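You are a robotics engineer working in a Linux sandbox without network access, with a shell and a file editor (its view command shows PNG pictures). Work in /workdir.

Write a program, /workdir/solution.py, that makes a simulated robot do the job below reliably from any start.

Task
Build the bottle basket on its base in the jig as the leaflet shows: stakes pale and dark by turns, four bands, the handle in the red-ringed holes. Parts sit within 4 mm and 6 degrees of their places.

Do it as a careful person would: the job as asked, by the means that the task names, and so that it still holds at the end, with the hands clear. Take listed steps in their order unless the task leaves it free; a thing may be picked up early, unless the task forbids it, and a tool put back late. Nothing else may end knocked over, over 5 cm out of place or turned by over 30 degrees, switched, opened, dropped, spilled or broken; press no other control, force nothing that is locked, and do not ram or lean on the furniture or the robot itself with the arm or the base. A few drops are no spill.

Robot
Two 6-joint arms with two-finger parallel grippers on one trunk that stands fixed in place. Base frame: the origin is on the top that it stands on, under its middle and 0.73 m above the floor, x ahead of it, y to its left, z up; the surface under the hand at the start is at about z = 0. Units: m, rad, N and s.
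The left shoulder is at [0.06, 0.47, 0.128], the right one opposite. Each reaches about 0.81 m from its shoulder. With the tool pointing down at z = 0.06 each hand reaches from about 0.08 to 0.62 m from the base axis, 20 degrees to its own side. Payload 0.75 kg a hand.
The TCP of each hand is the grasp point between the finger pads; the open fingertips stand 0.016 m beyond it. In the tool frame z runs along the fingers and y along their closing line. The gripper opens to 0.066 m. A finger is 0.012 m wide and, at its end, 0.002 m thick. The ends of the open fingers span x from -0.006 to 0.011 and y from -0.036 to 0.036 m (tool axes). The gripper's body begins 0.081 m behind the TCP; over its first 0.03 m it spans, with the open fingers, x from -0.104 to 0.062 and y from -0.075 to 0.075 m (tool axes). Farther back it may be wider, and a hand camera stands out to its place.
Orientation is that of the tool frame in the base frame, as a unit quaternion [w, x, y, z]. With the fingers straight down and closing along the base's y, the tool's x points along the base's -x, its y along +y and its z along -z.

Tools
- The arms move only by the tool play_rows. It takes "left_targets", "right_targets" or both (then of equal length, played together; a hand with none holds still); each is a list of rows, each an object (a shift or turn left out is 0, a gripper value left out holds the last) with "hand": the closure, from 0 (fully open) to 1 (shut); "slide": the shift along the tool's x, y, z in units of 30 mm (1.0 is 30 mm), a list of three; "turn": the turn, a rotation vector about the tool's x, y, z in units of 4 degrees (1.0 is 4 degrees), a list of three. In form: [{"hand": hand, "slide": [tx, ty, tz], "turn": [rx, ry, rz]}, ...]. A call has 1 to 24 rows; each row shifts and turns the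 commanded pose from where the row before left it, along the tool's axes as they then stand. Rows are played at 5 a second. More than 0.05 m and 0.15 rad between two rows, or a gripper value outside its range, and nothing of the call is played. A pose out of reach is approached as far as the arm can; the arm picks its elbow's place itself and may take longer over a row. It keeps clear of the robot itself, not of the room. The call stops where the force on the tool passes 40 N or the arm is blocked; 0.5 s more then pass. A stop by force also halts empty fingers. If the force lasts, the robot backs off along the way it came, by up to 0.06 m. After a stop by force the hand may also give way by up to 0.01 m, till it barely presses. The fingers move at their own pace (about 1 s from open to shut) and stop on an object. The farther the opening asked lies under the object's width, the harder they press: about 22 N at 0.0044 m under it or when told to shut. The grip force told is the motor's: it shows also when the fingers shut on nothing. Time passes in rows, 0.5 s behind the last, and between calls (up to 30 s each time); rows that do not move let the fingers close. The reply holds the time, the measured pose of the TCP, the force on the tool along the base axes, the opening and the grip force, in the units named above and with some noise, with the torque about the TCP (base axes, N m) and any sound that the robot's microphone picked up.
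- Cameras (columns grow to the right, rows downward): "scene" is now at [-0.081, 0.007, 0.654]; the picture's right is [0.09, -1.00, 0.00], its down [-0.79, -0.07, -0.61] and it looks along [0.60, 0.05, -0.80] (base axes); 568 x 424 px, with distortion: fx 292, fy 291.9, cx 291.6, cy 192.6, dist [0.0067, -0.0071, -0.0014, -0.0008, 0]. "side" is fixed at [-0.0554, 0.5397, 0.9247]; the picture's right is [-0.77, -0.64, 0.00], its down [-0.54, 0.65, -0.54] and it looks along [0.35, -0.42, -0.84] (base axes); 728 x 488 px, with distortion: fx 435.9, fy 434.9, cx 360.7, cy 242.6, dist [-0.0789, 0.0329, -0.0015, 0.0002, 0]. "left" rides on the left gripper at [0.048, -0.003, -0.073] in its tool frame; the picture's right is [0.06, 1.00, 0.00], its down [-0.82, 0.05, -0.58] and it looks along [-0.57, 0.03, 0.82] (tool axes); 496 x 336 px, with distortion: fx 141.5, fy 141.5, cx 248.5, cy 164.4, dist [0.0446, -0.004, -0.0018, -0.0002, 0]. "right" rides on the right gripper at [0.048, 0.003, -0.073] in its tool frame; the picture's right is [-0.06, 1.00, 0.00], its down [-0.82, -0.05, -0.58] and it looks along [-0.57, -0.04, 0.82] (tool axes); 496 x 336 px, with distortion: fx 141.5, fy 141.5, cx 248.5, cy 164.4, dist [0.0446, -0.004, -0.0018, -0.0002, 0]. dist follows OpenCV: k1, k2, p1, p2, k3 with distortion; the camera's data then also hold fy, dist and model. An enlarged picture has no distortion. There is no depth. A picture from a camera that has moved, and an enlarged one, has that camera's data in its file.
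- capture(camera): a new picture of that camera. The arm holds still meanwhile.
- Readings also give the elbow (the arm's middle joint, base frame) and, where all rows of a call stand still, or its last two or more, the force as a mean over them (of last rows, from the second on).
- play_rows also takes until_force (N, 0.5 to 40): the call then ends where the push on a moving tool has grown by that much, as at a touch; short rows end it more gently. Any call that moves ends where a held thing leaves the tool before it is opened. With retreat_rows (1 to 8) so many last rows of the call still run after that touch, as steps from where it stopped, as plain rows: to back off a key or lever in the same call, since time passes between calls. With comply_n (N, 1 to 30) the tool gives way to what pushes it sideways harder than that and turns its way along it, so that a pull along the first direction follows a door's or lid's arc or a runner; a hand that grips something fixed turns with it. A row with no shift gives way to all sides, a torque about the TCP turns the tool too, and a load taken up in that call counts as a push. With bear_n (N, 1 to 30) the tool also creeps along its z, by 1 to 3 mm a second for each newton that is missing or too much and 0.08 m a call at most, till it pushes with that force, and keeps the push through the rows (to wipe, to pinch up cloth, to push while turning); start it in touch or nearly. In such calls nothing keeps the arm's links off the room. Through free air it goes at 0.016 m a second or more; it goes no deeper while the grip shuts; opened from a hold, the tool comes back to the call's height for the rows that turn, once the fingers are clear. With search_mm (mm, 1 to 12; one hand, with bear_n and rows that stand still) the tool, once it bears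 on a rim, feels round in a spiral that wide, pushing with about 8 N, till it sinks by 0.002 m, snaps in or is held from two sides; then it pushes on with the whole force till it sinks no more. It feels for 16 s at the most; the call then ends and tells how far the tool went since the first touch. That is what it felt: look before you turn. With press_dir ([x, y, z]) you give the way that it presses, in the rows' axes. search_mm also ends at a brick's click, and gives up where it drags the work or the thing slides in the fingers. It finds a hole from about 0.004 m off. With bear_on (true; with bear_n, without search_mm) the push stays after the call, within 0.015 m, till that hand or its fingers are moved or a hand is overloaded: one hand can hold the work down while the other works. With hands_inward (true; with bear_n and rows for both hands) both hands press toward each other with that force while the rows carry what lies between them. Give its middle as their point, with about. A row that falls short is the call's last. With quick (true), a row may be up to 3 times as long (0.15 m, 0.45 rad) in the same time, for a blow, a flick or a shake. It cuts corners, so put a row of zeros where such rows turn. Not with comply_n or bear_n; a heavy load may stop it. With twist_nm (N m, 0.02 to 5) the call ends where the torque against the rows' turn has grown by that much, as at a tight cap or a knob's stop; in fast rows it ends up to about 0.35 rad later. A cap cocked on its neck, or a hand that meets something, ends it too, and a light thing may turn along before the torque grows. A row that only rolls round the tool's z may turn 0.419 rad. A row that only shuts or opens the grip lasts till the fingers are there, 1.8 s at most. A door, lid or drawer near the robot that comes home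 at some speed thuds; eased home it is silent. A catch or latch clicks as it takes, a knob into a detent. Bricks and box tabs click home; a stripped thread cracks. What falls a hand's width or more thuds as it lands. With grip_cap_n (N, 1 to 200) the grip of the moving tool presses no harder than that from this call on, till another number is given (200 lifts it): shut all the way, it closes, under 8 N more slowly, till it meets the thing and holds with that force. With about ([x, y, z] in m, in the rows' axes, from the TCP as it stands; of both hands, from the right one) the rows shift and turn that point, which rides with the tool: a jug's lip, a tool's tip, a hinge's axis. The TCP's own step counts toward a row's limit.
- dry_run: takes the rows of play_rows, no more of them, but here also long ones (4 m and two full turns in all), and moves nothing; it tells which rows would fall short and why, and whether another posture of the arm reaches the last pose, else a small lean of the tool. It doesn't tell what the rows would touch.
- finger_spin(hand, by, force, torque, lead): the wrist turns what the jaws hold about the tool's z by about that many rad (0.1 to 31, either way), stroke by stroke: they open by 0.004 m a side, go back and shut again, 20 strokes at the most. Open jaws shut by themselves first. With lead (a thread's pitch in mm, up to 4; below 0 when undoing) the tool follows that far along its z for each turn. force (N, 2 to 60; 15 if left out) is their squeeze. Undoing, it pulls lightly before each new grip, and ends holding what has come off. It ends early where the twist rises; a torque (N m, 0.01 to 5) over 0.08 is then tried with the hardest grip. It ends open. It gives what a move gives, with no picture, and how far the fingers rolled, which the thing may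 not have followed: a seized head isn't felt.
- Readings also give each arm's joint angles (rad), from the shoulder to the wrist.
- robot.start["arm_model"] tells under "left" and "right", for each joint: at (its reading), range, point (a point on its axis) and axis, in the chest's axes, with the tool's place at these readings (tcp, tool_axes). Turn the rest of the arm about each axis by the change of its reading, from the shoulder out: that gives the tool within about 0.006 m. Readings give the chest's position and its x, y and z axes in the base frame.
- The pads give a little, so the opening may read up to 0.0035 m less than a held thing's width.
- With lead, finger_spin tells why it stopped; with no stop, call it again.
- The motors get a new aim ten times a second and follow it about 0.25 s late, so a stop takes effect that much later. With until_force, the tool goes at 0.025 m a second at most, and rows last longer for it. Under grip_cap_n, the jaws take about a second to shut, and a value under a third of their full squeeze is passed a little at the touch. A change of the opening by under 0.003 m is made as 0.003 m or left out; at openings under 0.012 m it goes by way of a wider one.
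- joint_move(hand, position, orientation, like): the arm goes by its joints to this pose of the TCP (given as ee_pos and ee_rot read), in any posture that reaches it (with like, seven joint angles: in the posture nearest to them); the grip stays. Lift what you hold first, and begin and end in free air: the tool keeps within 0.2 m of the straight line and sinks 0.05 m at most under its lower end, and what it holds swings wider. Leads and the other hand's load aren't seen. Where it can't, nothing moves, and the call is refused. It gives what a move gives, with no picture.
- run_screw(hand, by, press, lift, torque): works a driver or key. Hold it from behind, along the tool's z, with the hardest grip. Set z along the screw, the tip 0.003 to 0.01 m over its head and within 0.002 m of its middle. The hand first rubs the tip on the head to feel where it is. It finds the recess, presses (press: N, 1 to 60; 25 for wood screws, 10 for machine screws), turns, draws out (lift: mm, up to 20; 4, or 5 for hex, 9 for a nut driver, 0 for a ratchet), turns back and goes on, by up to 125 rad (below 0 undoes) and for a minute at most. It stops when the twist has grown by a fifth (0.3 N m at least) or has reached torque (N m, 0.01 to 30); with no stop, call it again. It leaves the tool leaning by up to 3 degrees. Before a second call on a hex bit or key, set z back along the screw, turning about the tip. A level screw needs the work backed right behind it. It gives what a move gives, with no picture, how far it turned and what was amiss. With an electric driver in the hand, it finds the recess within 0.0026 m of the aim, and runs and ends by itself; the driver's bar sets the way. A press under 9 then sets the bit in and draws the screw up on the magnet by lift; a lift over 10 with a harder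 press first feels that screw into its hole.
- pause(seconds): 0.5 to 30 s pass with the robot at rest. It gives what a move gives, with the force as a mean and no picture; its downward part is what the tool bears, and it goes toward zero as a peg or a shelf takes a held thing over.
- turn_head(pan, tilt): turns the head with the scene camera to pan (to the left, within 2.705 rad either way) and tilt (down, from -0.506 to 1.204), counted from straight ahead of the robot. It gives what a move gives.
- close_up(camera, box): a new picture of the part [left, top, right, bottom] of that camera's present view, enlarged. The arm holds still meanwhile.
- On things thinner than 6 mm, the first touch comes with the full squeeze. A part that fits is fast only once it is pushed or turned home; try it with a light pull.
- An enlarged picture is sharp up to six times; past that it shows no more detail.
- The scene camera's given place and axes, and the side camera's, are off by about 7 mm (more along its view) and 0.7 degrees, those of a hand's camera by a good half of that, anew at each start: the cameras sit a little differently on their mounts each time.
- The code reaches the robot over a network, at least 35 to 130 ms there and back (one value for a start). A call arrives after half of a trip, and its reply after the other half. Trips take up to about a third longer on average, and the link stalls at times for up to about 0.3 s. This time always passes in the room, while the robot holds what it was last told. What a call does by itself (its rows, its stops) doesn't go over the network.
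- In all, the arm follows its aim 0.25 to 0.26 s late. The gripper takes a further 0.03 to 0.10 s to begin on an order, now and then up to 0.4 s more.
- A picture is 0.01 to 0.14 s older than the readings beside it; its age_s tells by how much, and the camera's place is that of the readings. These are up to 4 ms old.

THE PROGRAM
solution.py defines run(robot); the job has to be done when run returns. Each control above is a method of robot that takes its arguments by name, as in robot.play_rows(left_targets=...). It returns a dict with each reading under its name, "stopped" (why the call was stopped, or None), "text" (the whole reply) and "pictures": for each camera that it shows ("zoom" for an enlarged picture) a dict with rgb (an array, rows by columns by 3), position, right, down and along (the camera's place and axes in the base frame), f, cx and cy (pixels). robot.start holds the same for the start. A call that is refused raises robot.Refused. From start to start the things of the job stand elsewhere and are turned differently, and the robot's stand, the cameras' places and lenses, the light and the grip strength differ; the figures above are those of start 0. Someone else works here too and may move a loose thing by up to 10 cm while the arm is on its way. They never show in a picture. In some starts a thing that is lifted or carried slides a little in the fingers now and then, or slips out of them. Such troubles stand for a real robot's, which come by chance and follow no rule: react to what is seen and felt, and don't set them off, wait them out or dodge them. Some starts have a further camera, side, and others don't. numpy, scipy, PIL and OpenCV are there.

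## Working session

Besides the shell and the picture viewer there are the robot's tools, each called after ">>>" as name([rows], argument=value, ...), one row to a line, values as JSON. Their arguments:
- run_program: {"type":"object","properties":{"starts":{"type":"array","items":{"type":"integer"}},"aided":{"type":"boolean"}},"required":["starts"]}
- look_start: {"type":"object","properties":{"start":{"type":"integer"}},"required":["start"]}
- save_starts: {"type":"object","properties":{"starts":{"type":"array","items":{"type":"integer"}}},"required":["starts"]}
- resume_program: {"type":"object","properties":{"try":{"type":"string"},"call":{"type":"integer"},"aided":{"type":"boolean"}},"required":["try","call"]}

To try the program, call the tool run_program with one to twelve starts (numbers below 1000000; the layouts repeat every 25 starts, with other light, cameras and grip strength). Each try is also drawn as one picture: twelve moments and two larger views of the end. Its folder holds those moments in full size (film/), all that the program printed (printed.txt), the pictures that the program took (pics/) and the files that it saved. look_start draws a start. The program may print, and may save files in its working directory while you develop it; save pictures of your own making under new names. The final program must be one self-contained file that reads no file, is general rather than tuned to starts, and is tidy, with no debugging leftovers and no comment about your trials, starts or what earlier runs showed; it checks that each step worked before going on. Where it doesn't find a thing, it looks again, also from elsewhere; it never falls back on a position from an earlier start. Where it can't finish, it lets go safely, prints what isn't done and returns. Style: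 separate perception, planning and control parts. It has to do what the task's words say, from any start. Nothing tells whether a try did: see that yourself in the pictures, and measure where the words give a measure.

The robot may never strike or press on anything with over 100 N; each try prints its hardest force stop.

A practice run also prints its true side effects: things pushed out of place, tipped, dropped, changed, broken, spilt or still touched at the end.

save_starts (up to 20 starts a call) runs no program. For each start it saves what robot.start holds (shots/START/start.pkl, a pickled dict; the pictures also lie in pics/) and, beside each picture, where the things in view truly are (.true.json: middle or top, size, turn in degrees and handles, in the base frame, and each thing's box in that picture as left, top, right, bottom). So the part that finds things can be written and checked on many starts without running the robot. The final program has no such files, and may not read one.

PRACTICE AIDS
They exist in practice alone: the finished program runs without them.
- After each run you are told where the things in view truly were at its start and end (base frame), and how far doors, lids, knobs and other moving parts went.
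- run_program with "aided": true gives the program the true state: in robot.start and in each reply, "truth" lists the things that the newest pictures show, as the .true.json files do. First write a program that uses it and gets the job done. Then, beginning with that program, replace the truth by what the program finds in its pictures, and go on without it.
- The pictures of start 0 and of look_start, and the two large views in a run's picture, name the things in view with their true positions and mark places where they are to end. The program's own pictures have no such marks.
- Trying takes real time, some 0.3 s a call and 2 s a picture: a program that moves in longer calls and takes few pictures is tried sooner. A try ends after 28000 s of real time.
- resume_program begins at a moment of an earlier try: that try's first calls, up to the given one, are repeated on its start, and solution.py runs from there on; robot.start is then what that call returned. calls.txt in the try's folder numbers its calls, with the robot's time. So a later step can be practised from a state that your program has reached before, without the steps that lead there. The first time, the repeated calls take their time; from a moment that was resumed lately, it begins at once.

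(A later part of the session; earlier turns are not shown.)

```bash
cd /workdir && cat src/50_control.py && cat exp.py && cat d.sh nt.sh
```

```text
# ======================================================================================
# Control
# ======================================================================================

class Trouble(Exception):
    """A step of the job could not be done."""


class Link:
    """The robot and its newest readings."""

    def __init__(self, robot):
        self.robot = robot
        self.readings = robot.start

    def call(self, tool, **arguments):
        try:
            reply = getattr(self.robot, tool)(**arguments)
        except self.robot.Refused as refusal:
            raise Trouble(f"{tool} was refused ({refusal})") from refusal
        if "left_ee_pos" in reply:
            self.readings = reply
        return reply

    def capture(self, camera):
        return View(self.call("capture", camera=camera)["pictures"][camera])

    def close_up(self, camera, box):
        return View(self.call("close_up", camera=camera, box=box)["pictures"]["zoom"])


@dataclass
class Load:
    """A part in the fingers."""
    name: str
    outline: np.ndarray         # points of it, in its own frame
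    width: float                # where it is pinched
    origin: np.ndarray          # its frame where it was taken
    depth: float = 0.0          # how deep it stood in a holder there
    returned: Callable = None   # notes that it is back there
    held: np.ndarray = None     # its frame in the tool frame


class Arm:
    """Moves one arm to true poses, making up for its joints' friction and sag."""

    LAG = np.array([0.002, 0.009, 0.005, 0.002, 0.002, 0.005])      # behind the aim, after a move
    LEARNING = np.array([0.7, 0.5, 0.5, 0.25, 0.3, 0.25])           # share of an error that is made up for
    SWING = 0.002               # outward, of a load on its way down, as the wrist moves ahead of the elbow

    def __init__(self, link, side):
        self.link, self.side = link, side
        start = link.readings
        chest = pose(start["chest position"], np.array(start["chest axes"]).T)
        self.kinematics = Kinematics(start["arm_model"][side], chest)
        self.lens = View(start["pictures"][side])
        self.model = ArmModel(self.kinematics, inverse(self.read_pose()) @ self.lens.given)
        self.reach = Reach(self.model)
        self.joints = self.read_joints()
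        self.aim = self.joints.copy()
        self.sag = np.array([0.0, 0.004, 0.0, 0.0, 0.003, 0.0])
        self.trend = np.zeros(6)
        self.sightings = 0                      # how many holes its model has learnt from
        self.load = None

    def reading(self, name):
        return self.link.readings[f"{self.side}_{name}"]

    def read_pose(self):
        w, x, y, z = self.reading("ee_rot")
        return pose(self.reading("ee_pos"), Rotation.from_quat([x, y, z, w]).as_matrix())

    def read_joints(self):
        """The joint readings, sharpened by the finer reading of the tool's position."""
        joints = np.array(self.reading("joint angles"))[Kinematics.JOINTS]
        jacobian, tool = self.kinematics.jacobian(joints)
        read = self.read_pose()
        error = np.r_[read[:3, 3] - tool[:3, 3], turn_vector(read[:3, :3] @ tool[:3, :3].T)]
        weight = np.r_[[7.0] * 3, [0.7] * 3]
        rows = weight[:, None] * jacobian
        return joints + np.linalg.solve(rows.T @ rows + np.eye(6), rows.T @ (weight * error))

    @property
    def pose(self):
        return self.model.tool(self.joints)

    @property
    def opening(self):
        return self.reading("opening")

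    @property
    def shape(self):
        """Points of the gripper and its load, in the tool frame."""
        hand = gripper_surface(self.opening)
        return hand if self.load is None else np.vstack([hand, apply(self.load.held, self.load.outline)])

    @property
    def carried(self):
        """The frame of its load."""
        return self.pose @ self.load.held

    def placing(self, frame):
        """The tool pose that has the load at this frame."""
        return frame @ inverse(self.load.held)

    def play(self, aims):
        """Plays rows through these joint aims. Returns why the robot stopped, if it did."""
        frames = [self.kinematics.forward(aim) for aim in [self.aim, *aims]]
        rows = []
        for before, after in zip(frames, frames[1:]):
            step = inverse(before) @ after
            pieces = int(max(np.linalg.norm(step[:3, 3]) / 0.048, np.linalg.norm(turn_vector(step)) / 0.145)) + 1
            for piece in range(pieces):
                step = inverse(blend(before, after, piece / pieces)) @ blend(before, after, (piece + 1) / pieces)
                rows.append({"slide": (step[:3, 3] / 0.03).tolist(),
                             "turn": (np.degrees(turn_vector(step)) / 4).tolist()})
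        for first in range(0, len(rows), 24):
            reply = self.link.call("play_rows", **{f"{self.side}_targets": rows[first:first + 24]})
            self.joints = self.read_joints()
            if reply["stopped"]:
                note("STOPPED", ncall(), reply["stopped"])  # dev
                self.aim = self.joints.copy()
                self.check_load()
                return reply["stopped"]
            if "out of reach" in reply["text"]:
                self.aim_here()
                return "out of reach"
        self.aim = np.array(aims[-1])
        self.check_load()
        return None

    def aim_here(self):
        """Sets the commanded pose to the present one."""
        self.aim = self.joints.copy()
        self.link.call("joint_move", hand=self.side, position=self.reading("ee_pos"),
                       orientation=self.reading("ee_rot"), like=self.reading("joint angles"))
        self.joints = self.read_joints()

    def drive(self, postures, learning=0.25):
        """Goes through these postures in free air and learns from where the joints come to rest."""
        aims, before = [], self.joints
        for posture in postures:
            self.trend = np.clip(self.trend + (posture - before) / (0.7 * self.LAG + 0.002), -1, 1)
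            aims.append(posture - self.sag + self.trend * self.LAG)
            before = posture
        stopped = self.play(aims)
        if stopped:
            raise Trouble(f"the {self.side} arm was stopped: {stopped}")
        self.sag = np.clip(self.sag + learning * (self.joints - postures[-1]), -0.03, 0.03)

    def travel(self, target, pillars):
        """Goes to a pose by a route that keeps the hand and its load clear of the pillars."""
        goal = None if target is None else self.reach.posture(target)
        if goal is None:
            raise Trouble(f"a place is beyond the {self.side} arm's reach")
        route = self.reach.route(self.joints, goal, self.shape, pillars)
        if route is None:
            raise Trouble(f"the {self.side} arm's way is blocked")
        self.drive(route)

    def rise(self, by, step=0.02):
        """Goes up as straight as the arm's reach allows."""
        if self.reach.reaches(self.pose, (by,)):
            self.move(shifted(self.pose, by * UP), step)
        else:
            self.drive(self.reach.between(self.joints, self.reach.raised(self.joints, by), step))

    def move(self, target, step=0.02):
        """Goes to a pose in a straight line."""
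        if target is None:
            raise Trouble(f"a place is beyond the {self.side} arm's reach")
        self.drive(self.line_to(target, step))

    def line_to(self, target, step):
        start, postures = self.pose, [self.joints]
        change = inverse(start) @ target
        count = int(max(np.linalg.norm(change[:3, 3]), np.linalg.norm(turn_vector(change)) / 4) / step) + 1
        for k in range(count):
            postures.append(self.model.joints_for(blend(start, target, (k + 1) / count), postures[-1]))
            if postures[-1] is None:
                raise Trouble(f"a way leaves the {self.side} arm's reach")
        return postures[1:]

    def descend(self, target, heights, free=True):
        """Steps down to these heights over a pose. On such stairs the joints slide evenly.

        Where something may be in the way, the errors are not made up for, so that the push stays light.
        """
        for height in heights:
            self.drive(self.line_to(shifted(target, height * UP), 0.003), self.LEARNING if free else 0.0)

    def line_up(self, target, points, tolerance, tries=10):
        """Comes down to a pose, again and again till these points of the tool are over their places."""
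        for attempt in range(tries):
            self.move(shifted(target, 0.016 * UP))
            self.descend(target, (0.012, 0.008, 0.004, 0.0))
            aside = level(apply(self.pose, points) - apply(target, points))
            if np.linalg.norm(aside, axis=-1).max() < tolerance * (1 + attempt / tries):
                return

    def pass_edge(self, target, points, tolerance=0.001):
        """Takes points of the load down past an edge, with which they are level at the target pose.

        Tells whether the hand could go on.
        """
        def depth():
            return (apply(target, points) - apply(self.pose, points))[..., 2].min()

        target = shifted(target, -self.SWING * heading(self.reach.facing(target[:3, 3])))
        self.line_up(shifted(target, 0.005 * UP), points, tolerance)
        note("lu", ncall(), mm(((apply(self.pose, points) - apply(target, points)) @ self.carried[:3, :3])), end=" ")  # dev
        self.descend(target, (-0.0045, -0.009), free=False)
        if 0.002 < depth() < 0.006:
            self.descend(target, (-0.013,), free=False)
        note(mm(((apply(self.pose, points) - apply(target, points)) @ self.carried[:3, :3])), end=" ")  # dev
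        return depth() > 0.004

    def feel_down(self):
        """Lowers the hand till it meets something."""
        rows = [{"slide": (self.read_pose()[:3, :3].T @ -UP / 3).tolist()}] * 24
        self.link.call("play_rows", until_force=8, **{f"{self.side}_targets": rows})
        self.joints = self.read_joints()
        self.aim_here()

    def grip(self, opening):
        self.load = None
        rows = [{"hand": float(np.clip(1 - opening / FULL_OPENING, 0, 1))}]
        self.link.call("play_rows", **{f"{self.side}_targets": rows})
        self.joints = self.read_joints()

    def holds(self, width):
        """Whether the shut fingers stand as they do on a thing this thick. Their pads give a little."""
        return max(width - 0.0028, 0.0007) < self.opening < width + 0.0025

    def pinch(self, load, hold):
        """Comes down on a part and grips it. If it is not felt, opens and goes up again."""
        tool, opening = load.origin @ hold, self.opening
        self.move(shifted(tool, 0.03 * UP))
        self.descend(tool, (0.022, 0.015, 0.009, 0.004, 0.0))
        self.grip(0.0)
        note("op", self.opening * 1e3, end=" ")  # dev
        if not self.holds(load.width):
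            self.grip(opening)
            self.rise(0.036)
            return False
        self.load, load.held = load, inverse(self.pose) @ load.origin
        load.held[1, 3] -= apply(load.held, hold[:3, 3])[1]         # the fingers centre it
        return True

    def recentre(self, pinched):
        """Learns where the middle of the fingers' gap is from this point of the measured load."""
        aside = 0.5 * apply(self.load.held, pinched) * (0, 1, 0)
        self.model.middle += aside
        self.load.held = pose(-aside) @ self.load.held

    def check_load(self):
        if self.load is not None and not self.holds(self.load.width):
            name, self.load = self.load.name, None
            raise Trouble(f"the {name} has slipped from the fingers")

    def look(self, points, margin=0.0):
        """An enlarged picture of these points from the hand's camera, at its true pose."""
        box = self.lens.placed(self.pose @ self.model.seat()).box_around(points, margin)
        view = self.link.close_up(self.side, box)
        joints = self.kinematics.solve(view.given @ inverse(self.model.camera_seat), self.joints)
        self.joints = self.joints if joints is None else joints
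        return view.placed(self.pose @ self.model.seat())


class Head:
    """The head camera, with the correction of its mounting error."""

    def __init__(self, link):
        self.link = link
        self.correction = np.eye(4)
        self.lens = View(link.readings["pictures"]["scene"])
        self.target = None

    def corrected(self, view):
        return view.placed(view.given @ self.correction)

    def survey(self):
        self.lens = self.link.capture("scene")
        return self.corrected(self.lens)

    def look(self, points, margin=0.0):
        return self.corrected(self.link.close_up("scene", self.corrected(self.lens).box_around(points, margin)))

    def face(self, point):
        if np.array_equal(point, self.target):
            return
        ahead = point - self.lens.eye
        tilt = np.arctan2(-ahead[2], np.linalg.norm(ahead[:2]))
        self.link.call("turn_head", pan=bearing(ahead), tilt=float(np.clip(tilt, 0.0, 1.2)))
        self.target = point
        self.survey()

def _variant(arm, target, points, kind, axes):
    name, bias = kind
    target = shifted(target, bias * 0.001 * axes[:, 0])
    rel = lambda: (apply(arm.pose, points) - apply(target, points)) @ axes
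    n0 = ncall()
    def held_shoulder(goal):
        q = arm.joints.copy(); full = arm.model.joints_for(goal, q); free = [2, 3, 4]
        q[5] = full[5]
        for _ in range(3):
            p = apply(arm.model.tool(q), points); J = arm.kinematics.jacobian(q, apply(arm.kinematics.forward(q), points))[0][:3]
            q[free] += np.linalg.solve(J[:, free], apply(goal, points) - p)
        return q
    if name.startswith("hs"):
        for attempt in range(10):
            arm.move(shifted(target, 0.021 * UP))
            for h in (0.017, 0.013, 0.009, 0.005):
                q = held_shoulder(shifted(target, h * UP))
                arm.sag[1] = 0.004; arm.trend[1] = 0.0
                arm.drive(list(np.linspace(arm.joints, q, 3)[1:]), arm.LEARNING * [0, 0, 1, 1, 1, 1])
            if np.linalg.norm(rel()[:2]) < 0.001 * (1 + attempt / 10): break
    else:
        arm.line_up(shifted(target, 0.005 * UP), points, 0.001)
    trace = [rel()]; n1 = ncall()
    if name == "two":
        for h in (-0.0015, -0.0055):
            arm.descend(target, (h,), free=False); trace.append(rel())
    if name == "deep":
        for h in (-0.0045,):
            arm.descend(target, (h,), free=False); trace.append(rel())
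    if name == "deeper":
        for h in (-0.008,):
            arm.descend(target, (h,), free=False); trace.append(rel())
    if name == "slow":
        arm.drive(arm.line_to(shifted(target, -0.0065 * UP), 0.0008), 0.0); trace.append(rel())
    if name == "hs":
        arm.drive(list(np.linspace(arm.joints, held_shoulder(shifted(target, -0.0045 * UP)), 7)[1:]), 0.0); trace.append(rel())
    ok = trace[-1][2] < -0.0022
    if not ok and trace[-1][2] < 0.003 and trace[-1][0] < 0.002:
        arm.descend(target, (-0.009,), free=False); trace.append(rel()); ok = trace[-1][2] < -0.003
    note("T", name, bias, int(ok), n1 - n0, *[mm(t) for t in trace])
    return ok

def _exp(robot):
    job = Job(robot); shop = job.shop; scene = shop.scene; sw = StakeWork(shop)
    left = robot.start["left_ee_pos"][2] * 1e4 % 10 < 10 and any(abs(t["centre"][0] - 0.234) < 0.002 and "black" in t["name"] for t in robot.start["truth"])
    shade = "pale" if left else "dark"
    shop.survey(); arm = shop.arms[0 if left else 1]; shop.calibrate(arm); sw.locate_rack(arm, shade)
    holes = scene.base.holes
    order = sorted(range(16), key=lambda k: -np.linalg.norm(holes[k] - arm.reach.shoulder))
    order = [k for k in order if k in STAKE_HOLES[shade]]; order = order[1::2] if left else order[2:]
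    sw.take_racked(arm, shade, holes[order[0]])
    hold0 = inverse(arm.load.held)
    kinds = KINDS
    for rep in range(REPS):
        hole = holes[order[rep % 4]]
        for kind in np.random.default_rng(rep).permutation(len(kinds)):
            load = arm.load
            stance = stake_stance(arm.reach, at_height(hole, STAKE_TOP + 0.005), inverse(load.held), 0.014, scene.pillars(), 0.025, False)
            axes = stance[1][:3, :3]; middle = pose(scene.base.centre, axes)
            spots = (carrying_pose(arm.reach, middle, load.held, z) for z in (0.05, 0.075, 0.045, 0.062, 0.055))
            note("\n", order[rep % 4], end=" ")
            shop.measure_load(arm, sw.measure_held, spots, TOP)
            arm.recentre(-0.010 * UP)
            target = arm.placing(pose(at_height(hole, BASE_TOP) - TIP, axes))
            ok = _variant(arm, target, apply(load.held, TIP), kinds[kind], axes)
            if ok and np.linalg.norm(apply(hold0 @ load.held, TIP) - TIP) > 0.004:
                arm.descend(target, (-0.010,), free=False)
                if not sw.has_entered(arm):
                    note("NOTIN"); arm.move(shifted(arm.pose, 0.025 * UP), 0.01); continue
                arm.grip(0.024)
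                assert arm.pinch(Load("dark stake", sw.OUTLINE, 2 * STAKE_RADIUS, pose(at_height(hole, STAKE_TOP), axes), 0.016), hold0)
                arm.move(shifted(arm.pose, 0.035 * UP), 0.01)
            else:
                arm.move(shifted(arm.pose, 0.025 * UP), 0.01)
KINDS = [("deep", -1.4), ("deep", -2.1), ("slow", -1.4), ("slow", -2.1), ("hs", -1.4)]
REPS = 12
_run = _exp
# sh d.sh [run call]
cat src/[1-6]*.py dev_rec.py > solution.py
if [ -n "$1" ]; then echo "RESUME = ('$1', $2)" >> solution.py; else echo "RESUME = None" >> solution.py; fi
python3 -m pyflakes solution.py 2>/dev/null | head; python3 -c "import ast;ast.parse(open('solution.py').read())"
# sh nt.sh run from count
sed -e 's/racked \[[^]]*\] \[[^]]*\] [0-9.]* op [0-9.]* //' -e 's/\] \[0\.[0-9]* 0\.[0-9]* 0\.[0-9]*\] [0-9.]* lu/] lu/g' runs/$1/notes.txt | grep -A${3:-30} -m1 "$2" | cut -c1-${4:-230}
```

```bash
cd /workdir && sed -n 322,378p src/60_job.py; cat src/40_planning.py
```

```text
            arm.recentre(-0.010 * UP)
            target = arm.placing(pose(at_height(hole + offset @ axes.T, BASE_TOP) - TIP, axes))
            if arm.pass_edge(target, apply(load.held, TIP)) and self.has_entered(arm):
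                arm.grip(0.014)
                arm.move(shifted(arm.pose, 0.03 * UP), 0.01)
                return
            note("MISS\n    ", end="")  # dev
            arm.move(shifted(arm.pose, 0.025 * UP), 0.01)
        raise Trouble("a stake does not go into its hole")

    def find_tops(self, view):
        """The tops of the stakes that show in the head's view of the base, by hole."""
        base = self.scene.base
        wood = np.median(view.colours(circle(base.centre + (0.015, 0, 0), 0.02)[None])[0], axis=0)
        tops = {}
        for shade, indices in STAKE_HOLES.items():
            for index in self.scene.stakes.intersection(indices):
                top, score = find_stake_top(view, base.holes[index], shade, wood)
                if score > CLEAR:
                    tops[index] = top
                else:  # dev
                    note("UNSEEN", index, score)  # dev
        note("\ntops", *["%d%s" % (k, mm((t - base.holes[k])[:2])) for k, t in tops.items() if np.linalg.norm((t - base.holes[k])[:2]) > 0.002])  # dev
        return tops

    def check(self):
        """Marks those holes as empty that are seen to be so. The hands look too, if a top is missing."""
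        scene, view = self.scene, self.shop.look_at_basket()

        def empty(view, indices):
            return {k for k in indices if locate_hole(view, scene.base.holes[k], 0.003) is not None}

        scene.stakes -= empty(view, scene.stakes)
        doubtful = scene.stakes - set(self.find_tops(view))
        for arm, wanted in itertools.product(self.shop.arms, SURVEY_VIEWS[1:3]):
            target = viewing_pose(arm.reach, scene.base.centre, wanted, scene.pillars())
            if doubtful & scene.stakes and target is not None:
                self.shop.travel(arm, target)
                scene.stakes -= empty(arm.look(scene.base.outline), doubtful)

    def gather(self):
        """Tips those stakes inward whose tops would stand in a band's way."""
        centre = self.scene.base.centre
        for _ in range(3):
            outward = [level(top - centre) for top in self.find_tops(self.shop.look_at_basket()).values()]
            outward = [unit(v) for v in outward if np.linalg.norm(v) > HOLE_CIRCLE + 0.0018]
            if not outward:
                return
            for direction in outward:
                point = centre + (HOLE_CIRCLE + STAKE_RADIUS - 0.0015) * direction
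                self.shop.nudge(at_height(point, STAKE_TOP - 0.012), -direction)


class BandWork:
    """Lays the bands round the stakes."""

    OUTLINE = np.vstack([band_wall(24, 0.0), band_wall(24, BAND_HEIGHT)])


# ======================================================================================
# Planning
# ======================================================================================

FINGER_END = 0.016              # beyond the TCP
FULL_OPENING = 0.066
WRIST_REACH = 0.598             # from the shoulder
ELBOW_RADIUS = 0.063


def box_surface(low, high, spacing):
    ticks = [np.linspace(a, b, int(np.ceil((b - a) / spacing)) + 1) for a, b in zip(low, high)]
    points = np.stack(np.meshgrid(*ticks, indexing="ij"), axis=-1).reshape(-1, 3)
    return points[(np.isclose(points, low) | np.isclose(points, high)).any(1)]


def finger_surface():
    """Points on the finger that lies towards +y, with the gripper shut."""
    rings = []
    for back in np.arange(0, 0.081, 0.004):
        half_width = 0.007 + 0.32 * min(back, 0.07)
        z = FINGER_END - back
        rings.append(box_surface((-half_width, 0.04 * back, z),
                                 (half_width, min(0.002 + 0.38 * back, 0.023), z + 1e-4), 0.005)[::2])
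    return np.vstack(rings)


FINGER = finger_surface()
GRIPPER_BODY = np.vstack([
    box_surface((-0.036, -0.078, -0.112), (0.032, 0.078, -0.072), 0.01),        # rail
    box_surface((-0.036, -0.032, -0.210), (0.032, 0.032, -0.112), 0.012),       # motor
    box_surface((0.020, -0.011, -0.092), (0.064, 0.011, -0.070), 0.008),        # camera
    box_surface((-0.125, -0.030, -0.150), (-0.036, 0.030, -0.095), 0.015)])     # bracket


def gripper_surface(opening):
    finger = FINGER + (0, opening / 2, 0)
    return np.vstack([finger, finger * (1, -1, 1), GRIPPER_BODY])


def pillar(centre, radius, top):
    """An obstacle: an upright cylinder that stands on the table."""
    return (centre[0], centre[1], radius, top)


def clearance(points, pillars):
    """The least gap between points and pillars."""
    pillars = np.reshape(pillars, (-1, 4))
    aside = np.linalg.norm(points[:, None, :2] - pillars[:, :2], axis=-1) - pillars[:, 2]
    return float(np.maximum(aside, points[:, 2:] - pillars[:, 3]).min(initial=1.0))


def sight_gap(eye, target, pillars):
    """How far beside an upright target the other rods appear, at the target's distance."""
    pillars = np.reshape(pillars, (-1, 4))
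    ahead = level(target - eye)
    others = level(pillars[pillars[:, 2] <= STAKE_RADIUS, :3] - eye)
    depth = others @ unit(ahead) / np.linalg.norm(ahead)
    beside = np.abs(others @ np.cross(UP, unit(ahead)))
    gaps = (beside - STAKE_RADIUS) / np.maximum(depth, 1e-3) - STAKE_RADIUS
    return float(gaps[(depth > 0.15) & (depth < 1.7)].min(initial=1.0))


class Scene:
    """What is known of the things on the table."""

    def __init__(self, shoulders):
        self.shoulders = shoulders
        self.table = None           # its least and greatest coordinates
        self.base = None
        self.racks = {}             # by shade: the places of the holes
        self.racked = {}            # by shade: which of them still hold a stake
        self.block = None           # the places of the handle's feet in its block
        self.handle = None          # its frame, unless a hand holds it
        self.stakes = set()         # the holes of the base that are filled
        self.loose_bands = []       # colour and middle of each band on the table
        self.layers = 0             # how many bands are on the basket

    def stake_pillars(self):
        return [pillar(self.base.holes[index], STAKE_RADIUS, STAKE_TOP) for index in self.stakes]

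    def pillars(self):
        found = [pillar((0, 0), 0.052, 0.07), pillar((-0.01, 0), 0.04, 1.0)]        # the head's post
        for shoulder in self.shoulders:
            found += [pillar(shoulder, 0.118, 0.03), pillar(shoulder, 0.075, 0.2)]
        if self.base is None:
            return found
        found += [pillar(self.base.centre, JIG_RADIUS, BASE_TOP), *self.stake_pillars(),
                  pillar(self.base.centre, BAND_OUTSIDE, BASE_TOP + self.layers * BAND_HEIGHT)]
        for shade, places in self.racks.items():
            found += [pillar(place, 0.022, RACK_TOP) for place in places]
            found += [pillar(places[k], STAKE_RADIUS, RACK_FLOOR + STAKE_LENGTH) for k in self.racked[shade]]
        if self.block is not None:
            found += [pillar(place, 0.024, BLOCK_TOP) for place in np.linspace(*self.block, 5)]
        if self.handle is not None:
            found += [pillar(p, 0.006, p[2] + 0.008) for p in apply(self.handle, arch(0, 180, 15))]
        return found + [pillar(middle, BAND_OUTSIDE, BAND_HEIGHT) for _, middle in self.loose_bands]


class Reach:
    """The postures that an arm may use."""

    def __init__(self, model):
        self.model = model
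        self.kinematics = model.kinematics
        self.shoulder = model.kinematics.shoulder
        self.elbow_room = 0.035     # how far the elbow may stand out sideways beyond the shoulder

    def keep_within(self, table):
        """Lets the elbow use the room up to the table's side, where a wall may stand."""
        side = max(corner[1] * np.sign(self.shoulder[1]) for corner in table)
        self.elbow_room = max(self.elbow_room, side - abs(self.shoulder[1]) - ELBOW_RADIUS)

    def facing(self, point):
        return bearing(point - self.shoulder)

    def allows(self, joints, spare=False):
        """Whether a posture may be used. One that is only planned so far must have room to spare."""
        points, _, _ = self.kinematics.skeleton(joints)
        low, high = self.kinematics.limits.T
        elbow, wrist = (points[[2, 4], 1] - self.shoulder[1]) * np.sign(self.shoulder[1])
        angles = np.r_[joints - low, high - joints, joints[4] - 0.15, 1.6 - abs(joints[3])]
        lengths = (max(self.elbow_room, wrist) - elbow, WRIST_REACH - np.linalg.norm(points[4] - self.shoulder))
        return bool(angles.min() > (0.1 if spare else 0.02) and min(lengths) > (0.012 if spare else 0.0))

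    def posture(self, target, spare=False):
        """The joint angles, with the elbow up and the wrist bent down, for a tool pose, or None."""
        wrist = apply(target, (0, 0, -0.2))
        if np.linalg.norm(wrist - self.shoulder) > WRIST_REACH + 0.01:
            return None
        seed = np.array([0.0, 0.1, 1.4, 0.0, 1.2, 0.0])
        tool = self.kinematics.forward(seed)
        seed[0] = wrapped(self.facing(wrist) - self.facing(tool[:3, 3])) * self.kinematics.axes[0, 2]
        tool = self.kinematics.forward(seed)
        across = tool[:3, :3].T @ target[:3, 1]
        seed[5] = np.arctan2(-across[0], across[1])
        joints = self.model.joints_for(target, seed)
        return joints if joints is not None and self.allows(joints, spare) else None

    def reaches(self, target, lifts=(0.0,)):
        return all(self.posture(shifted(target, lift * UP), spare=True) is not None for lift in lifts)

    def raised(self, joints, rise):
        """A posture with the tool higher: straight up if that is possible, else by the shoulder."""
        straight = self.model.joints_for(shifted(self.model.tool(joints), rise * UP), joints)
        if straight is not None and self.allows(straight):
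            return straight
        swung = joints + np.eye(6)[1] * rise / self.kinematics.jacobian(joints)[0][2, 1]
        return swung if self.allows(swung) else joints

    def between(self, start, goal, step=0.035):
        """Postures on the joints' shortest way, with the tool about a step apart."""
        change = inverse(self.model.tool(start)) @ self.model.tool(goal)
        count = int(max(np.linalg.norm(change[:3, 3]), np.linalg.norm(turn_vector(change)) / 4) / step) + 1
        return list(np.linspace(start, goal, count + 1)[1:])

    def route(self, start, goal, shape, pillars):
        """Postures to the goal, high enough that points of the tool keep clear of the pillars."""
        def gap(postures):
            return min(clearance(apply(self.model.tool(joints), shape), pillars) for joints in postures)

        needed = min(0.02, gap([start, goal]) - 0.002)
        routes = [self.between(start, goal)]
        for rise in (0.03, 0.06, 0.1, 0.15):
            if gap(routes[-1]) >= needed:
                return routes[-1]
            corners = [start, self.raised(start, rise), self.raised(goal, rise), goal]
            routes.append([joints for leg in zip(corners, corners[1:]) for joints in self.between(*leg)])
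        best = max(routes, key=gap)
        return best if gap(best) > min(needed, 0.004) else None


SWIVELS = np.radians([0, 8, -8, 16, -16, 24, -24, 32, -32, 40, -40])
SURVEY_VIEWS = [                # swivel, lean, aim ahead (degrees), aim aside, height of the camera
    (0, 35, 5, 0.0, 0.31), (30, 30, 5, 0.3, 0.29), (-30, 30, 5, -0.3, 0.29),
    (0, 15, 15, 0.0, 0.27), (45, 20, 10, -0.3, 0.25), (-45, 20, 10, 0.3, 0.25),
    (0, 45, -2, 0.0, 0.24), (20, 40, 0, -0.4, 0.24), (-20, 40, 0, 0.4, 0.24),
    (-55, 12, 20, 0.4, 0.27), (55, 12, 20, -0.4, 0.27)]


def parking_pose(reach):
    azimuth = -0.17 * np.sign(reach.shoulder[1])
    return pose(at_height(reach.shoulder + 0.35 * heading(azimuth), 0.31), leaning(azimuth, 0.4))


def viewing_pose(reach, point, view, pillars):
    """A free tool pose from which the hand's camera sees a point much as described, or None."""
    swivel, lean, ahead, aside, height = view
    for more in range(0, 25, 5):
        axes = leaning(reach.facing(point) + np.radians(swivel), np.radians(lean + more))
        ray = axes @ (-np.tan(np.radians(ahead - more / 2)), aside, 1.0)
        eye = point + ray * (height - point[2]) / ray[2]
        target = pose(eye - axes @ reach.model.camera_seat[:3, 3], axes)
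        if clearance(apply(target, gripper_surface(FULL_OPENING)), pillars) > 0.03 and reach.reaches(target):
            return target
    return None


def rod_hold(lean, height, azimuth=0.0):
    """The tool's pose, in a part's frame, when it pinches the part's upright rod at a height."""
    axes = leaning(azimuth, lean)
    return pose(height * UP - 0.006 * axes[:, 2], axes)


def stake_stance(reach, top, hold, opening, pillars, lift, sighted):
    """The best way to turn the frame of a stake with its top here, and a score; or None."""
    best = None
    for swivel in SWIVELS:
        frame = pose(top, turn((reach.facing(top) + swivel) * UP))
        tool = frame @ hold
        gap = clearance(apply(tool, gripper_surface(opening)), pillars)
        sight = sight_gap(apply(tool, reach.model.seat()[:3, 3]), top, pillars) if sighted else 0.0
        score = 2 * min(gap, 0.006) + 0.5 * min(sight, 0.008) - 0.003 * abs(swivel)
        if (best is None or score > best[0]) and reach.reaches(tool, (0, lift)):
            best = (score, frame)
    return best


def plan_stake(reach, top, hole, pillars):
    """A hold that suits both the rack and the hole, and the stake's frame at the rack; or None.

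    The hole should stay within reach if the stake turns a little in the fingers.
    """
    plans = []
    for lean in np.radians([25, 30, 35, 40]):
        hold = rod_hold(lean, -0.010)
        pick = stake_stance(reach, top, hold, 0.020, pillars, 0.04, True)
        place, turned = (stake_stance(reach, at_height(hole, STAKE_TOP + 0.005), rod_hold(lean - slip, -0.010),
                                      0.014, pillars, 0.025, False) for slip in np.radians([0, 7]))
        if pick and place:
            plans.append((pick[0] + place[0] - 0.005 * lean + 0.01 * bool(turned), hold, pick[1]))
    return max(plans, key=lambda plan: plan[0])[1:] if plans else None


def carrying_pose(reach, frame, held, height):
    """The tool pose that has a stake's tip at a height, leant if it must be; or None."""
    tip = pose(at_height(apply(frame, TIP), height), frame[:3, :3])
    for lean in np.radians([*range(0, 41, 5), -5, -10, -15]):
        tool = tip @ pose(rotation=turn([0, -lean, 0])) @ pose(-TIP) @ inverse(held)
        if reach.reaches(tool):
            return tool
    return None


@dataclass
class BandPlan:
    hold: np.ndarray            # the tool's pose in the band's frame
    pinch: np.ndarray           # the pinched point of the wall
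    pick: np.ndarray            # the band's frame where it is taken
    place: np.ndarray           # and as low round the stakes as the fingers can go


def band_place(reach, scene, side, lean):
    """The hold, the pinch and the lowest frame of a band, with the fingers at a red hole; or None."""
    pinch = np.array([0, -side * BAND_RADIUS, 0.019])
    axes = leaning(0, lean)
    hold = pose(pinch - (FINGER_END - 0.006) * axes[:, 2], axes)
    fingers, stakes = apply(hold, gripper_surface(0.009)), scene.stake_pillars()
    heights = np.arange(BASE_TOP + scene.layers * BAND_HEIGHT + 0.002, STAKE_TOP - 0.015, 0.002)
    for z, hole, shift in itertools.product(heights, HANDLE_HOLES, (0.0, 0.04, 0.08, 0.12)):
        yaw = bearing(scene.base.holes[hole] - scene.base.centre) + side * (np.pi / 2 + shift)
        frame = pose(at_height(scene.base.centre, z), turn(yaw * UP))
        if np.cos(yaw - reach.facing(scene.base.centre)) > 0 and clearance(apply(frame, fingers), stakes) > 0.001 \
                and reach.reaches(frame @ hold, (STAKE_TOP + 0.03 - z, 0)):
            return hold, pinch, frame
    return None


def plan_band(reach, scene, lying):
    """How this arm can take a band that lies so and put it round the stakes, or None."""
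    pillars, facing = scene.pillars(), reach.facing(lying[:3, 3])
    inward = -np.sign(reach.shoulder[1])
    for side, lean in itertools.product((inward, -inward), np.radians([6, 12, 18, 24, 30])):
        placing = band_place(reach, scene, side, lean)
        if placing is None:
            continue
        hold, pinch, place = placing
        picks = []
        for swivel in np.radians(np.arange(-110, 111, 10)):
            frame = lying @ pose(rotation=turn((facing + swivel - bearing(lying[:3, 0])) * UP))
            tool = frame @ hold
            gap = clearance(apply(tool, gripper_surface(0.03)), pillars)
            room = np.linalg.norm(level(tool[:3, 3] - reach.shoulder))
            picks.append((3 * min(gap, 0.025) + min(room, 0.3) - 0.02 * abs(swivel), gap, frame))
        for _, gap, frame in sorted(picks, key=lambda pick: -pick[0]):
            if gap > 0.001 and reach.reaches(frame @ hold, (0, 0.06, STAKE_TOP + 0.025 - frame[2, 3])):
                return BandPlan(hold, pinch, frame, place)
    return None


def plan_nudge(reach, point, direction, pillars):
    """A pose of the open hand from which one closing finger sweeps up to a point; or None."""
    for lean, sign in itertools.product(np.radians([0, 8, 16, 24, 32]), (1, -1)):
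        azimuth = bearing(direction) + sign * np.pi / 2
        axes = leaning(azimuth, lean)
        tool = pose(point + 0.021 * direction - (FINGER_END - 0.003) * axes[:, 2], axes)
        if np.cos(azimuth - reach.facing(point)) > -0.2 \
                and clearance(apply(tool, gripper_surface(FULL_OPENING)), pillars) > 0.004 \
                and reach.reaches(tool, (0, STAKE_TOP + 0.025 - point[2])):
            return tool
    return None


def plan_handle(reach, scene, standing):
    """A hold on the standing handle's first leg, and the handle's frame in the basket; or None."""
    plans = []
    for hole, lean, azimuth in itertools.product(HANDLE_HOLES, (28, 33, 38, 43), (-45, -35, -25, 25, 35, 45)):
        foot = scene.base.holes[hole]
        seat = pose(at_height(foot, HOLE_FLOOR + LEG_LENGTH), turn(bearing(scene.base.centre - foot) * UP))
        hold = rod_hold(np.radians(lean), 0.002, np.radians(azimuth))
        swivels = [wrapped(bearing(frame[:3, 0]) + np.radians(azimuth) - reach.facing(frame[:3, 3]))
                   for frame in (seat, standing)]
        cost = abs(np.degrees(swivels[0])) + 0.3 * abs(np.degrees(swivels[1])) + 2 * lean + abs(abs(azimuth) - 35)
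        plans.append((cost, hold, seat))
    for _, hold, seat in sorted(plans, key=lambda plan: plan[0]):
        if reach.reaches(seat @ hold, (STAKE_LENGTH + 0.012, 0)) and reach.reaches(standing @ hold, (0, 0.14)):
            return hold, seat
    return None


def plan_crown_hold(reach, seat):
    """A pose in which the fingers close across the top of the seated handle, or None."""
    for lean, half_turn in itertools.product(np.radians([0, 10, 20, 30, 40]), (0, np.pi)):
        axes = leaning(bearing(seat[:3, 0]) + half_turn, lean)
        tool = pose(apply(seat, CROWN) - 0.008 * axes[:, 2], axes)
        if np.cos(bearing(-axes[:, 0]) - reach.facing(tool[:3, 3])) > -0.2 and reach.reaches(tool, (0, 0.04)):
            return tool
    return None
```

```bash
cd /workdir && ls runs | tail -14; sh nt.sh 031_start29 "dark" 45 260
```

```text
030_start7
030_start8
031_start25
031_start26
031_start28
031_start29
031_start30
031_start31
031_start36
031_start37
031_start38
031_start40
031_start41
031_start42
dark [63.0 -185.0 -26.0] 1.00
pale [70.0 202.0 -26.0] 0.79
handle [41.0 -348.0 -26.0] 1.29
(16 0.0) (16 0.0) (16 0.0) (16 2.6) (16 0.5) (16 1.1) (13 2.1) (14 0.5) (16 2.7) (13 1.9) (13 0.4) 
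 left [-14.1 -1.7 -0.2 66.6 23.7 60.5 6.0 9.9 1.0 2.2 4.1 2.1 3.6 -1.0 17.8 3.3 2.0 -1.5 5.8 3.9]
(16 0.0) (16 0.0) (16 0.0) (16 2.4) (16 2.0) (16 1.1) (14 2.1) (16 1.3) (14 1.0) (13 1.0) (14 0.9) 
 right [19.1 1.5 -3.0 -82.3 20.1 49.1 -4.5 -10.7 -0.3 -0.5 5.8 5.9 2.6 3.3 12.2 1.7 0.9 -5.7 2.8 4.7]
rack dark [1.0 -3.0 0.0] 0.90

60 dark 14 (8 0.8) held [-0.2 -1.4 -1.5 0.1 -1.4 -1.5] lu 95 [-0.8 0.5 7.7] [2.8 1.7 -1.3] MISS
    (8 0.7) held [-0.1 0.0 0.0 -1.6 -0.3 0.0] lu 105 [-0.5 0.2 3.3] [4.5 -0.0 -0.7] MISS
    (7 0.5) held [-0.4 0.0 1.0 -5.1 0.5 1.1] lu 115 [0.1 -0.7 5.7] [6.5 -1.3 -0.3] MISS
    (5 0.7) held [1.2 0.3 -0.6 17.2 -0.6 0.4] lu 125 [-0.7 0.2 0.9] [3.8 0.4 -1.6] MISS
    (7 1.5) held [-1.3 -0.1 0.1 -13.5 0.0 0.6] lu 135 [-0.1 0.2 3.9] [4.2 -0.1 -1.1] MISS
    (7 1.1) held [0.1 0.3 0.3 1.4 0.1 0.3] lu 160 [0.0 0.3 4.6] [4.7 -0.4 -0.3] MISS
    (6 0.3) held [0.5 -0.3 -0.2 7.3 -1.3 -0.0] lu 170 [-0.1 -0.6 3.9] [5.7 -1.0 -3.4] MISS
    (7 0.4) held [-0.9 0.4 0.1 -10.6 1.2 0.5] lu 186 [-0.5 -0.5 4.7] [5.1 -0.6 -1.8] MISS
    (5 0.3) held [0.7 0.1 0.2 8.4 -0.6 0.4] lu 211 [-0.4 0.0 1.5] [5.8 1.6 -4.2] slid [-0.0] [0.59] 
217 dark 12 (7 0.9) held [0.4 -0.3 -0.0 5.3 -0.7 0.1] lu 237 [-0.1 -0.6 5.2] [6.0 0.1 -0.7] MISS
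    (8 0.7) held [-0.3 0.2 0.3 -4.1 -0.2 0.4] lu 252 [0.1 -0.2 3.9] [1.1 -0.2 -10.8] slid [-0.8] [0.60] 
258 dark 2 (6 0.0) held [0.2 0.4 -0.8 3.5 -0.6 -0.8] lu 283 [-1.0 -0.2 3.1] [4.4 0.1 -0.4] MISS
    (7 0.8) held [-0.3 -0.0 1.2 -4.1 0.5 1.2] lu 293 [-0.2 -0.9 6.1] [7.9 -0.3 -0.8] MISS
    (7 0.4) held [-0.5 -0.5 0.4 -5.9 -0.0 0.5] lu 303 [-0.5 0.0 5.2] [7.0 -0.5 -0.4] MISS
    (6 0.5) held [-0.5 -0.3 0.7 -5.7 0.2 0.8] lu 313 [0.2 -0.7 6.1] [1.6 -0.0 -7.8] slid [-1.0] [0.60] 
318 dark 10 (7 0.4) held [0.3 0.3 0.3 3.1 -0.1 0.3] lu 348 [-0.9 0.3 4.7] [5.6 -0.9 0.0] MISS
    (7 0.8) held [-0.3 0.0 1.1 -5.6 0.3 1.2] lu 363 [0.2 1.0 6.1] [-0.3 -0.1 -10.5] slid [-1.6] [0.58] 
368 dark 4 (5 0.9) held [0.3 0.2 0.3 3.2 -0.8 0.3] lu 388 [-0.6 -0.6 6.0] [5.9 -0.7 0.4] MISS
    (5 0.6) held [-0.3 0.0 0.4 -4.1 0.3 0.4] lu 398 [-0.4 0.2 6.6] [5.3 0.8 0.1] MISS
    (5 0.4) held [-0.3 -0.1 0.6 -3.9 0.2 0.6] lu 413 [-0.5 -0.1 5.0] [0.3 -0.5 -6.8] slid [-1.5] [0.50] 
418 dark 6 (5 0.2) held [0.2 -0.2 0.1 3.1 -0.2 0.2] lu 443 [0.0 -0.6 5.6] [0.9 -0.4 -11.2] slid [-0.6] [0.63] 
tops

452 dark 14 TROUBLE 452 no dark stake is left in the rack

452 dark 14 TROUBLE 452 no dark stake is left in the rack

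452 dark 14 
```

```bash
cd /workdir && sed -n 312,323p src/60_job.py; cat dev_rec.py; cat q15.py; ls runs | cut -d_ -f1 | uniq -c | tail -14; for d in runs/02[3-8]_* runs/031_*; do echo -n "$d $(grep -c MISS $d/notes.txt)/$(grep -cE '^[0-9]+ (dark|pale) ' $d/notes.txt); "; done
```

```text
        stance = stake_stance(arm.reach, at_height(hole, STAKE_TOP + 0.005), inverse(load.held), 0.014,
                              scene.pillars(), 0.025, False)
        if stance is None:
            raise Trouble("a hole is out of reach")
        axes = stance[1][:3, :3]
        middle = pose(scene.base.centre, axes)
        self.shop.travel(arm, carrying_pose(arm.reach, middle, load.held, STAKE_TOP + 0.019))
        for offset in search_offsets(0.0009):
            spots = (carrying_pose(arm.reach, middle, load.held, z) for z in (0.05, 0.075, 0.045, 0.062, 0.055))
            self.shop.measure_load(arm, self.measure_held, spots, TOP)
            arm.recentre(-0.010 * UP)
            target = arm.placing(pose(at_height(hole + offset @ axes.T, BASE_TOP) - TIP, axes))


# ---- development only ----
import pickle as _pickle, traceback as _tb, copy as _copy
np.set_printoptions(precision=4, suppress=True, linewidth=160)
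class _Recorder:
    def __init__(s, robot):
        s._r = robot; s.start = robot.start; s.Refused = robot.Refused; s.log = []
    def __getattr__(s, name):
        def call(**k):
            try: r = getattr(s._r, name)(**k)
            except s.Refused as e:
                s.log.append((name, k, {'refused': str(e)})); raise
            c = dict(r); c['pictures'] = {n: {a: b for a, b in p.items() if a != 'rgb'} for n, p in r.get('pictures', {}).items()}
            s.log.append((name, k, c)); return r
        return call
_run = run
_REC = [None]; _JOB = [None]; _STATES = {}; _BASE = [0]
def _load():
    st = _pickle.load(open('/workdir/runs/%s/states.pkl' % RESUME[0], 'rb')); return st['start'], st['states'][RESUME[1]]
def run(robot):
    replaying = getattr(robot, 'replaying', 0) is True
    rec = _REC[0] = robot if replaying else _Recorder(robot)
    real = rec.start
    if RESUME: rec.start = _load()[0]; _BASE[0] = RESUME[1]
    try: _run(rec)
    finally:
        if not replaying:
            _pickle.dump((real, rec.log), open('rec.pkl', 'wb')); _pickle.dump(dict(start=rec.start, states=_STATES), open('states.pkl', 'wb'))
            print('\n' + ' '.join('%s=%d' % kv for kv in _COUNT.items()), 'calls', ncall())
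def checkpoint():
    job = _JOB[0]; shop = job.shop; sc = dict(vars(shop.scene)); sc['base'] = (sc['base'].centre, sc['base'].angle)
    _STATES[ncall()] = _copy.deepcopy(dict(scene=sc, corr=shop.head.correction, lens=dict(shop.head.lens.picture, rgb=np.zeros((shop.head.lens.height, shop.head.lens.width, 0))), left=len(job.steps), middle=shop.middle, target=shop.head.target,
        arms=[(a.model.values, a.model.weight, a.aim, a.sag, a.sightings, a.model.middle) for a in shop.arms]))
def restore(job):
    _JOB[0] = job
    if not RESUME: return
    st = _load()[1]; shop = job.shop; shop.link.call('pause', seconds=0.5)
    vars(shop.scene).update(st['scene']); shop.scene.base = Base(*st['scene']['base']); shop.head.correction = st['corr']; shop.head.lens = View(st['lens']); del job.steps[:len(job.steps) - st['left']]
    shop.middle = st.get('middle', shop.middle); shop.head.target = st.get('target', shop.middle)
    for a in shop.arms: a.reach.keep_within(shop.scene.table)
    for a, v in zip(shop.arms, st['arms']): a.model.values, a.model.weight, a.aim, a.sag, a.sightings, a.model.middle = (*v, np.zeros(3))[:6]; a.joints = a.read_joints()
def mm(v): return '[' + ' '.join('%.1f' % (a * 1e3) for a in np.ravel(v)) + ']'
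def ncall(): return _BASE[0] + len(_REC[0].log)
_COUNT = {}; _NOTES = []
def note(*a, end='\n'):
    def f(x):
        if isinstance(x, (float, np.floating)): return '%.2f' % x
        if isinstance(x, np.ndarray): return '[' + ' '.join('%.2f' % v for v in x.ravel()) + ']'
        return str(x)
    t = ' '.join(map(f, a)); _NOTES.append(t + end)
    for w in ('MISS', 'TROUBLE', 'CAUGHT', 'nudge', 'UNSEEN', 'crown', 'STOPPED', 'AGAIN'):
        if w in t: _COUNT[w] = _COUNT.get(w, 0) + 1
    if getattr(_REC[0], 'replaying', 0) is True: print(t, end=end)
    else: open('notes.txt', 'a').write(t + end)
def truth_near(link, name, near):
    t = [t for t in link.readings.get('truth', []) if name in t['name']]
    if not t: return None
    t = min(t, key=lambda t: np.linalg.norm(np.array(t['centre']) - near)); return t['centre'], t['tilt']
import re,sys,glob,collections,numpy as np
R=collections.defaultdict(list)
for f in sorted(glob.glob('runs/%s_start*/notes.txt'%sys.argv[1])):
    for l in open(f):
        m=re.search(r'^ *(\d+) .* T (\w+) (\S+) (\d) (\d+) (.*)',l)
        if m: R[m[2],m[3]].append((int(m[4]),int(m[5]),[np.array(x.split(),float) for x in re.findall(r'\[(.*?)\]',m[6])],f.split('/')[1][-2:],m[1]))
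for k,v in sorted(R.items()):
    ok=np.array([x[0] for x in v]); h=np.array([x[2][0] for x in v])
    print(k,'%d/%d'%(ok.sum(),len(v)),'calls %.1f'%np.mean([x[1] for x in v]),'hover',h.mean(0).round(1),h.std(0).round(1),'2nd push',sum(len(x[2])>2 for x in v), 'end', np.mean([x[2][1] for x in v if x[0]],axis=0).round(1))
    if len(sys.argv)>2:
        for x in v:
            if not x[0]: print('     ',x[3],x[4],*x[2])
      6 018
      1 019
      1 020
     10 021
      1 022
      1 023
      1 024
      2 025
      1 026
      4 027
      4 028
      3 029
      3 030
     12 031
runs/023_start8 0/0; runs/024_start8 0/0; runs/025_start10 0/0; runs/025_start8 0/0; runs/026_start10 0/0; runs/027_start10 22/14; runs/027_start2 5/14; runs/027_start7 17/14; runs/027_start8 7/14; runs/028_start10 0/0; runs/028_start3 0/0; runs/028_start7 0/0; runs/028_start8 0/0; runs/031_start25 15/14; runs/031_start26 11/14; runs/031_start28 16/16; runs/031_start29 15/9; runs/031_start30 27/17; runs/031_start31 11/14; runs/031_start36 22/14; runs/031_start37 18/14; runs/031_start38 8/14; runs/031_start40 13/14; runs/031_start41 31/9; runs/031_start42 38/17; 
```

```bash
cd /workdir && cat src/20_calibration.py; grep -n "pass_edge" -A22 old/src_v3/50_control.py | head -40; python3 q15.py 030
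```

```text
# ======================================================================================
# Calibration
# ======================================================================================

MARK_NOISE = 0.00015            # of a hole's measured centre


def mark_errors(view, frame, marks, seen):
    """How far the marks lie from where they were seen, in units of the noise."""
    distance = np.linalg.norm(marks - view.eye, axis=1, keepdims=True)
    error = (view.project(marks, frame) - view.project(seen)) / view.focal * distance / MARK_NOISE
    return softened(error.ravel())


def softened(error):
    """Errors rescaled so that far outliers weigh little in a least-squares fit."""
    return np.sign(error) * np.sqrt(9.0 * np.log1p(error * error / 9.0))


class ArmModel:
    """Where a hand and its camera truly are for given joint readings.

    The unknowns are the joints' zero errors, the sag of shoulder and elbow, the camera's seat
    and the place of the arm's stand. Each picture of known marks refines them.
    """

    PRIOR = np.r_[[0.02] * 3, [0.05] * 3, [0.02] * 2, [0.004] * 3, [0.008] * 3,
                  0.02, 0.02, 0.002, 0.003, 0.003, 0.01]
    PLAY = np.r_[[0.0003] * 3, [0.001] * 3]      # what is left unexplained in any one posture

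    def __init__(self, kinematics, camera_seat):
        self.kinematics = kinematics
        self.camera_seat = camera_seat
        self.values = np.zeros(len(self.PRIOR))
        self.weight = np.diag(1 / self.PRIOR)    # square root of the information matrix
        self.play = np.zeros(6)
        self.middle = np.zeros(3)                # of the fingers' gap, which a pinched stake shows

    def tool(self, joints, values=None, play=None):
        values = self.values if values is None else values
        points = self.kinematics.skeleton(joints)[0]
        levers = np.linalg.norm((points[4] - points[1:3])[:, :2], axis=1)
        bent = joints + values[:6]
        bent[1:3] += values[6:8] * (levers - (0.45, 0.3))
        stand = pose(self.kinematics.shoulder)
        placed = stand @ small_pose(values[14:20]) @ inverse(stand) @ self.kinematics.forward(bent)
        return placed @ small_pose(self.play if play is None else play) @ pose(self.middle)

    def seat(self, values=None):
        """The camera's pose in the tool frame."""
        return pose(-self.middle) @ self.camera_seat @ small_pose((self.values if values is None else values)[8:14])

    def joints_for(self, target, seed):
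        """The readings at which the tool is truly at the target, or None."""
        joints = np.array(seed, float)
        for _ in range(3):
            wanted = self.kinematics.forward(joints) @ inverse(self.tool(joints)) @ target
            joints = self.kinematics.solve(wanted, joints)
            if joints is None:
                return None
        return joints

    def learn(self, joints, view, marks, seen, keep=True):
        """Fits the model to marks seen by the hand camera; returns the corrected view."""
        count = len(self.values)

        def camera(x):
            return self.tool(joints, x[:count], x[count:]) @ self.seat(x[:count])

        def errors(x):
            return np.r_[self.weight @ (x[:count] - self.values), x[count:] / self.PLAY,
                         mark_errors(view, camera(x), marks, seen)]

        fit = least_squares(errors, np.r_[self.values, self.play], x_scale=0.001, max_nfev=30)
        if keep:
            covariance = np.linalg.inv(fit.jac.T @ fit.jac)[:count, :count]
            self.weight = np.linalg.cholesky(np.linalg.inv(covariance)).T
            self.values, self.play = fit.x[:count], fit.x[count:]
        return view.placed(camera(fit.x))


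def fit_fixed_camera(view, marks, seen):
    """The view moved so that the marks appear where they were seen."""
    def errors(x):
        return np.r_[x / np.r_[[0.03] * 3, [0.012] * 3],
                     mark_errors(view, view.frame @ small_pose(x), marks, seen)]
    return view.placed(view.frame @ small_pose(least_squares(errors, np.zeros(6), x_scale=0.001).x))
('deep', '-1.40') 26/29 calls 9.3 hover [ 0.3 -0.1  6.4] [0.4 0.4 1.6] 2nd push 7 end [ 0.4 -0.3 -3.2]
('deep', '-2.10') 28/29 calls 9.1 hover [ 0.3 -0.1  6.5] [0.6 0.5 1.7] 2nd push 8 end [ 0.5 -0.1 -3.2]
('hs', '-1.40') 29/30 calls 7.8 hover [-0.1  0.   4.5] [0.5 0.4 1.5] 2nd push 1 end [ 0.3 -0.2 -4.5]
('slow', '-1.40') 24/30 calls 9.8 hover [0.2 0.  6.7] [0.4 0.4 1.6] 2nd push 1 end [ 0.3 -0.1 -5.4]
('slow', '-2.10') 27/30 calls 8.0 hover [0.1 0.1 6.2] [0.5 0.5 1.6] 2nd push 2 end [ 0.5 -0.2 -5.7]
```

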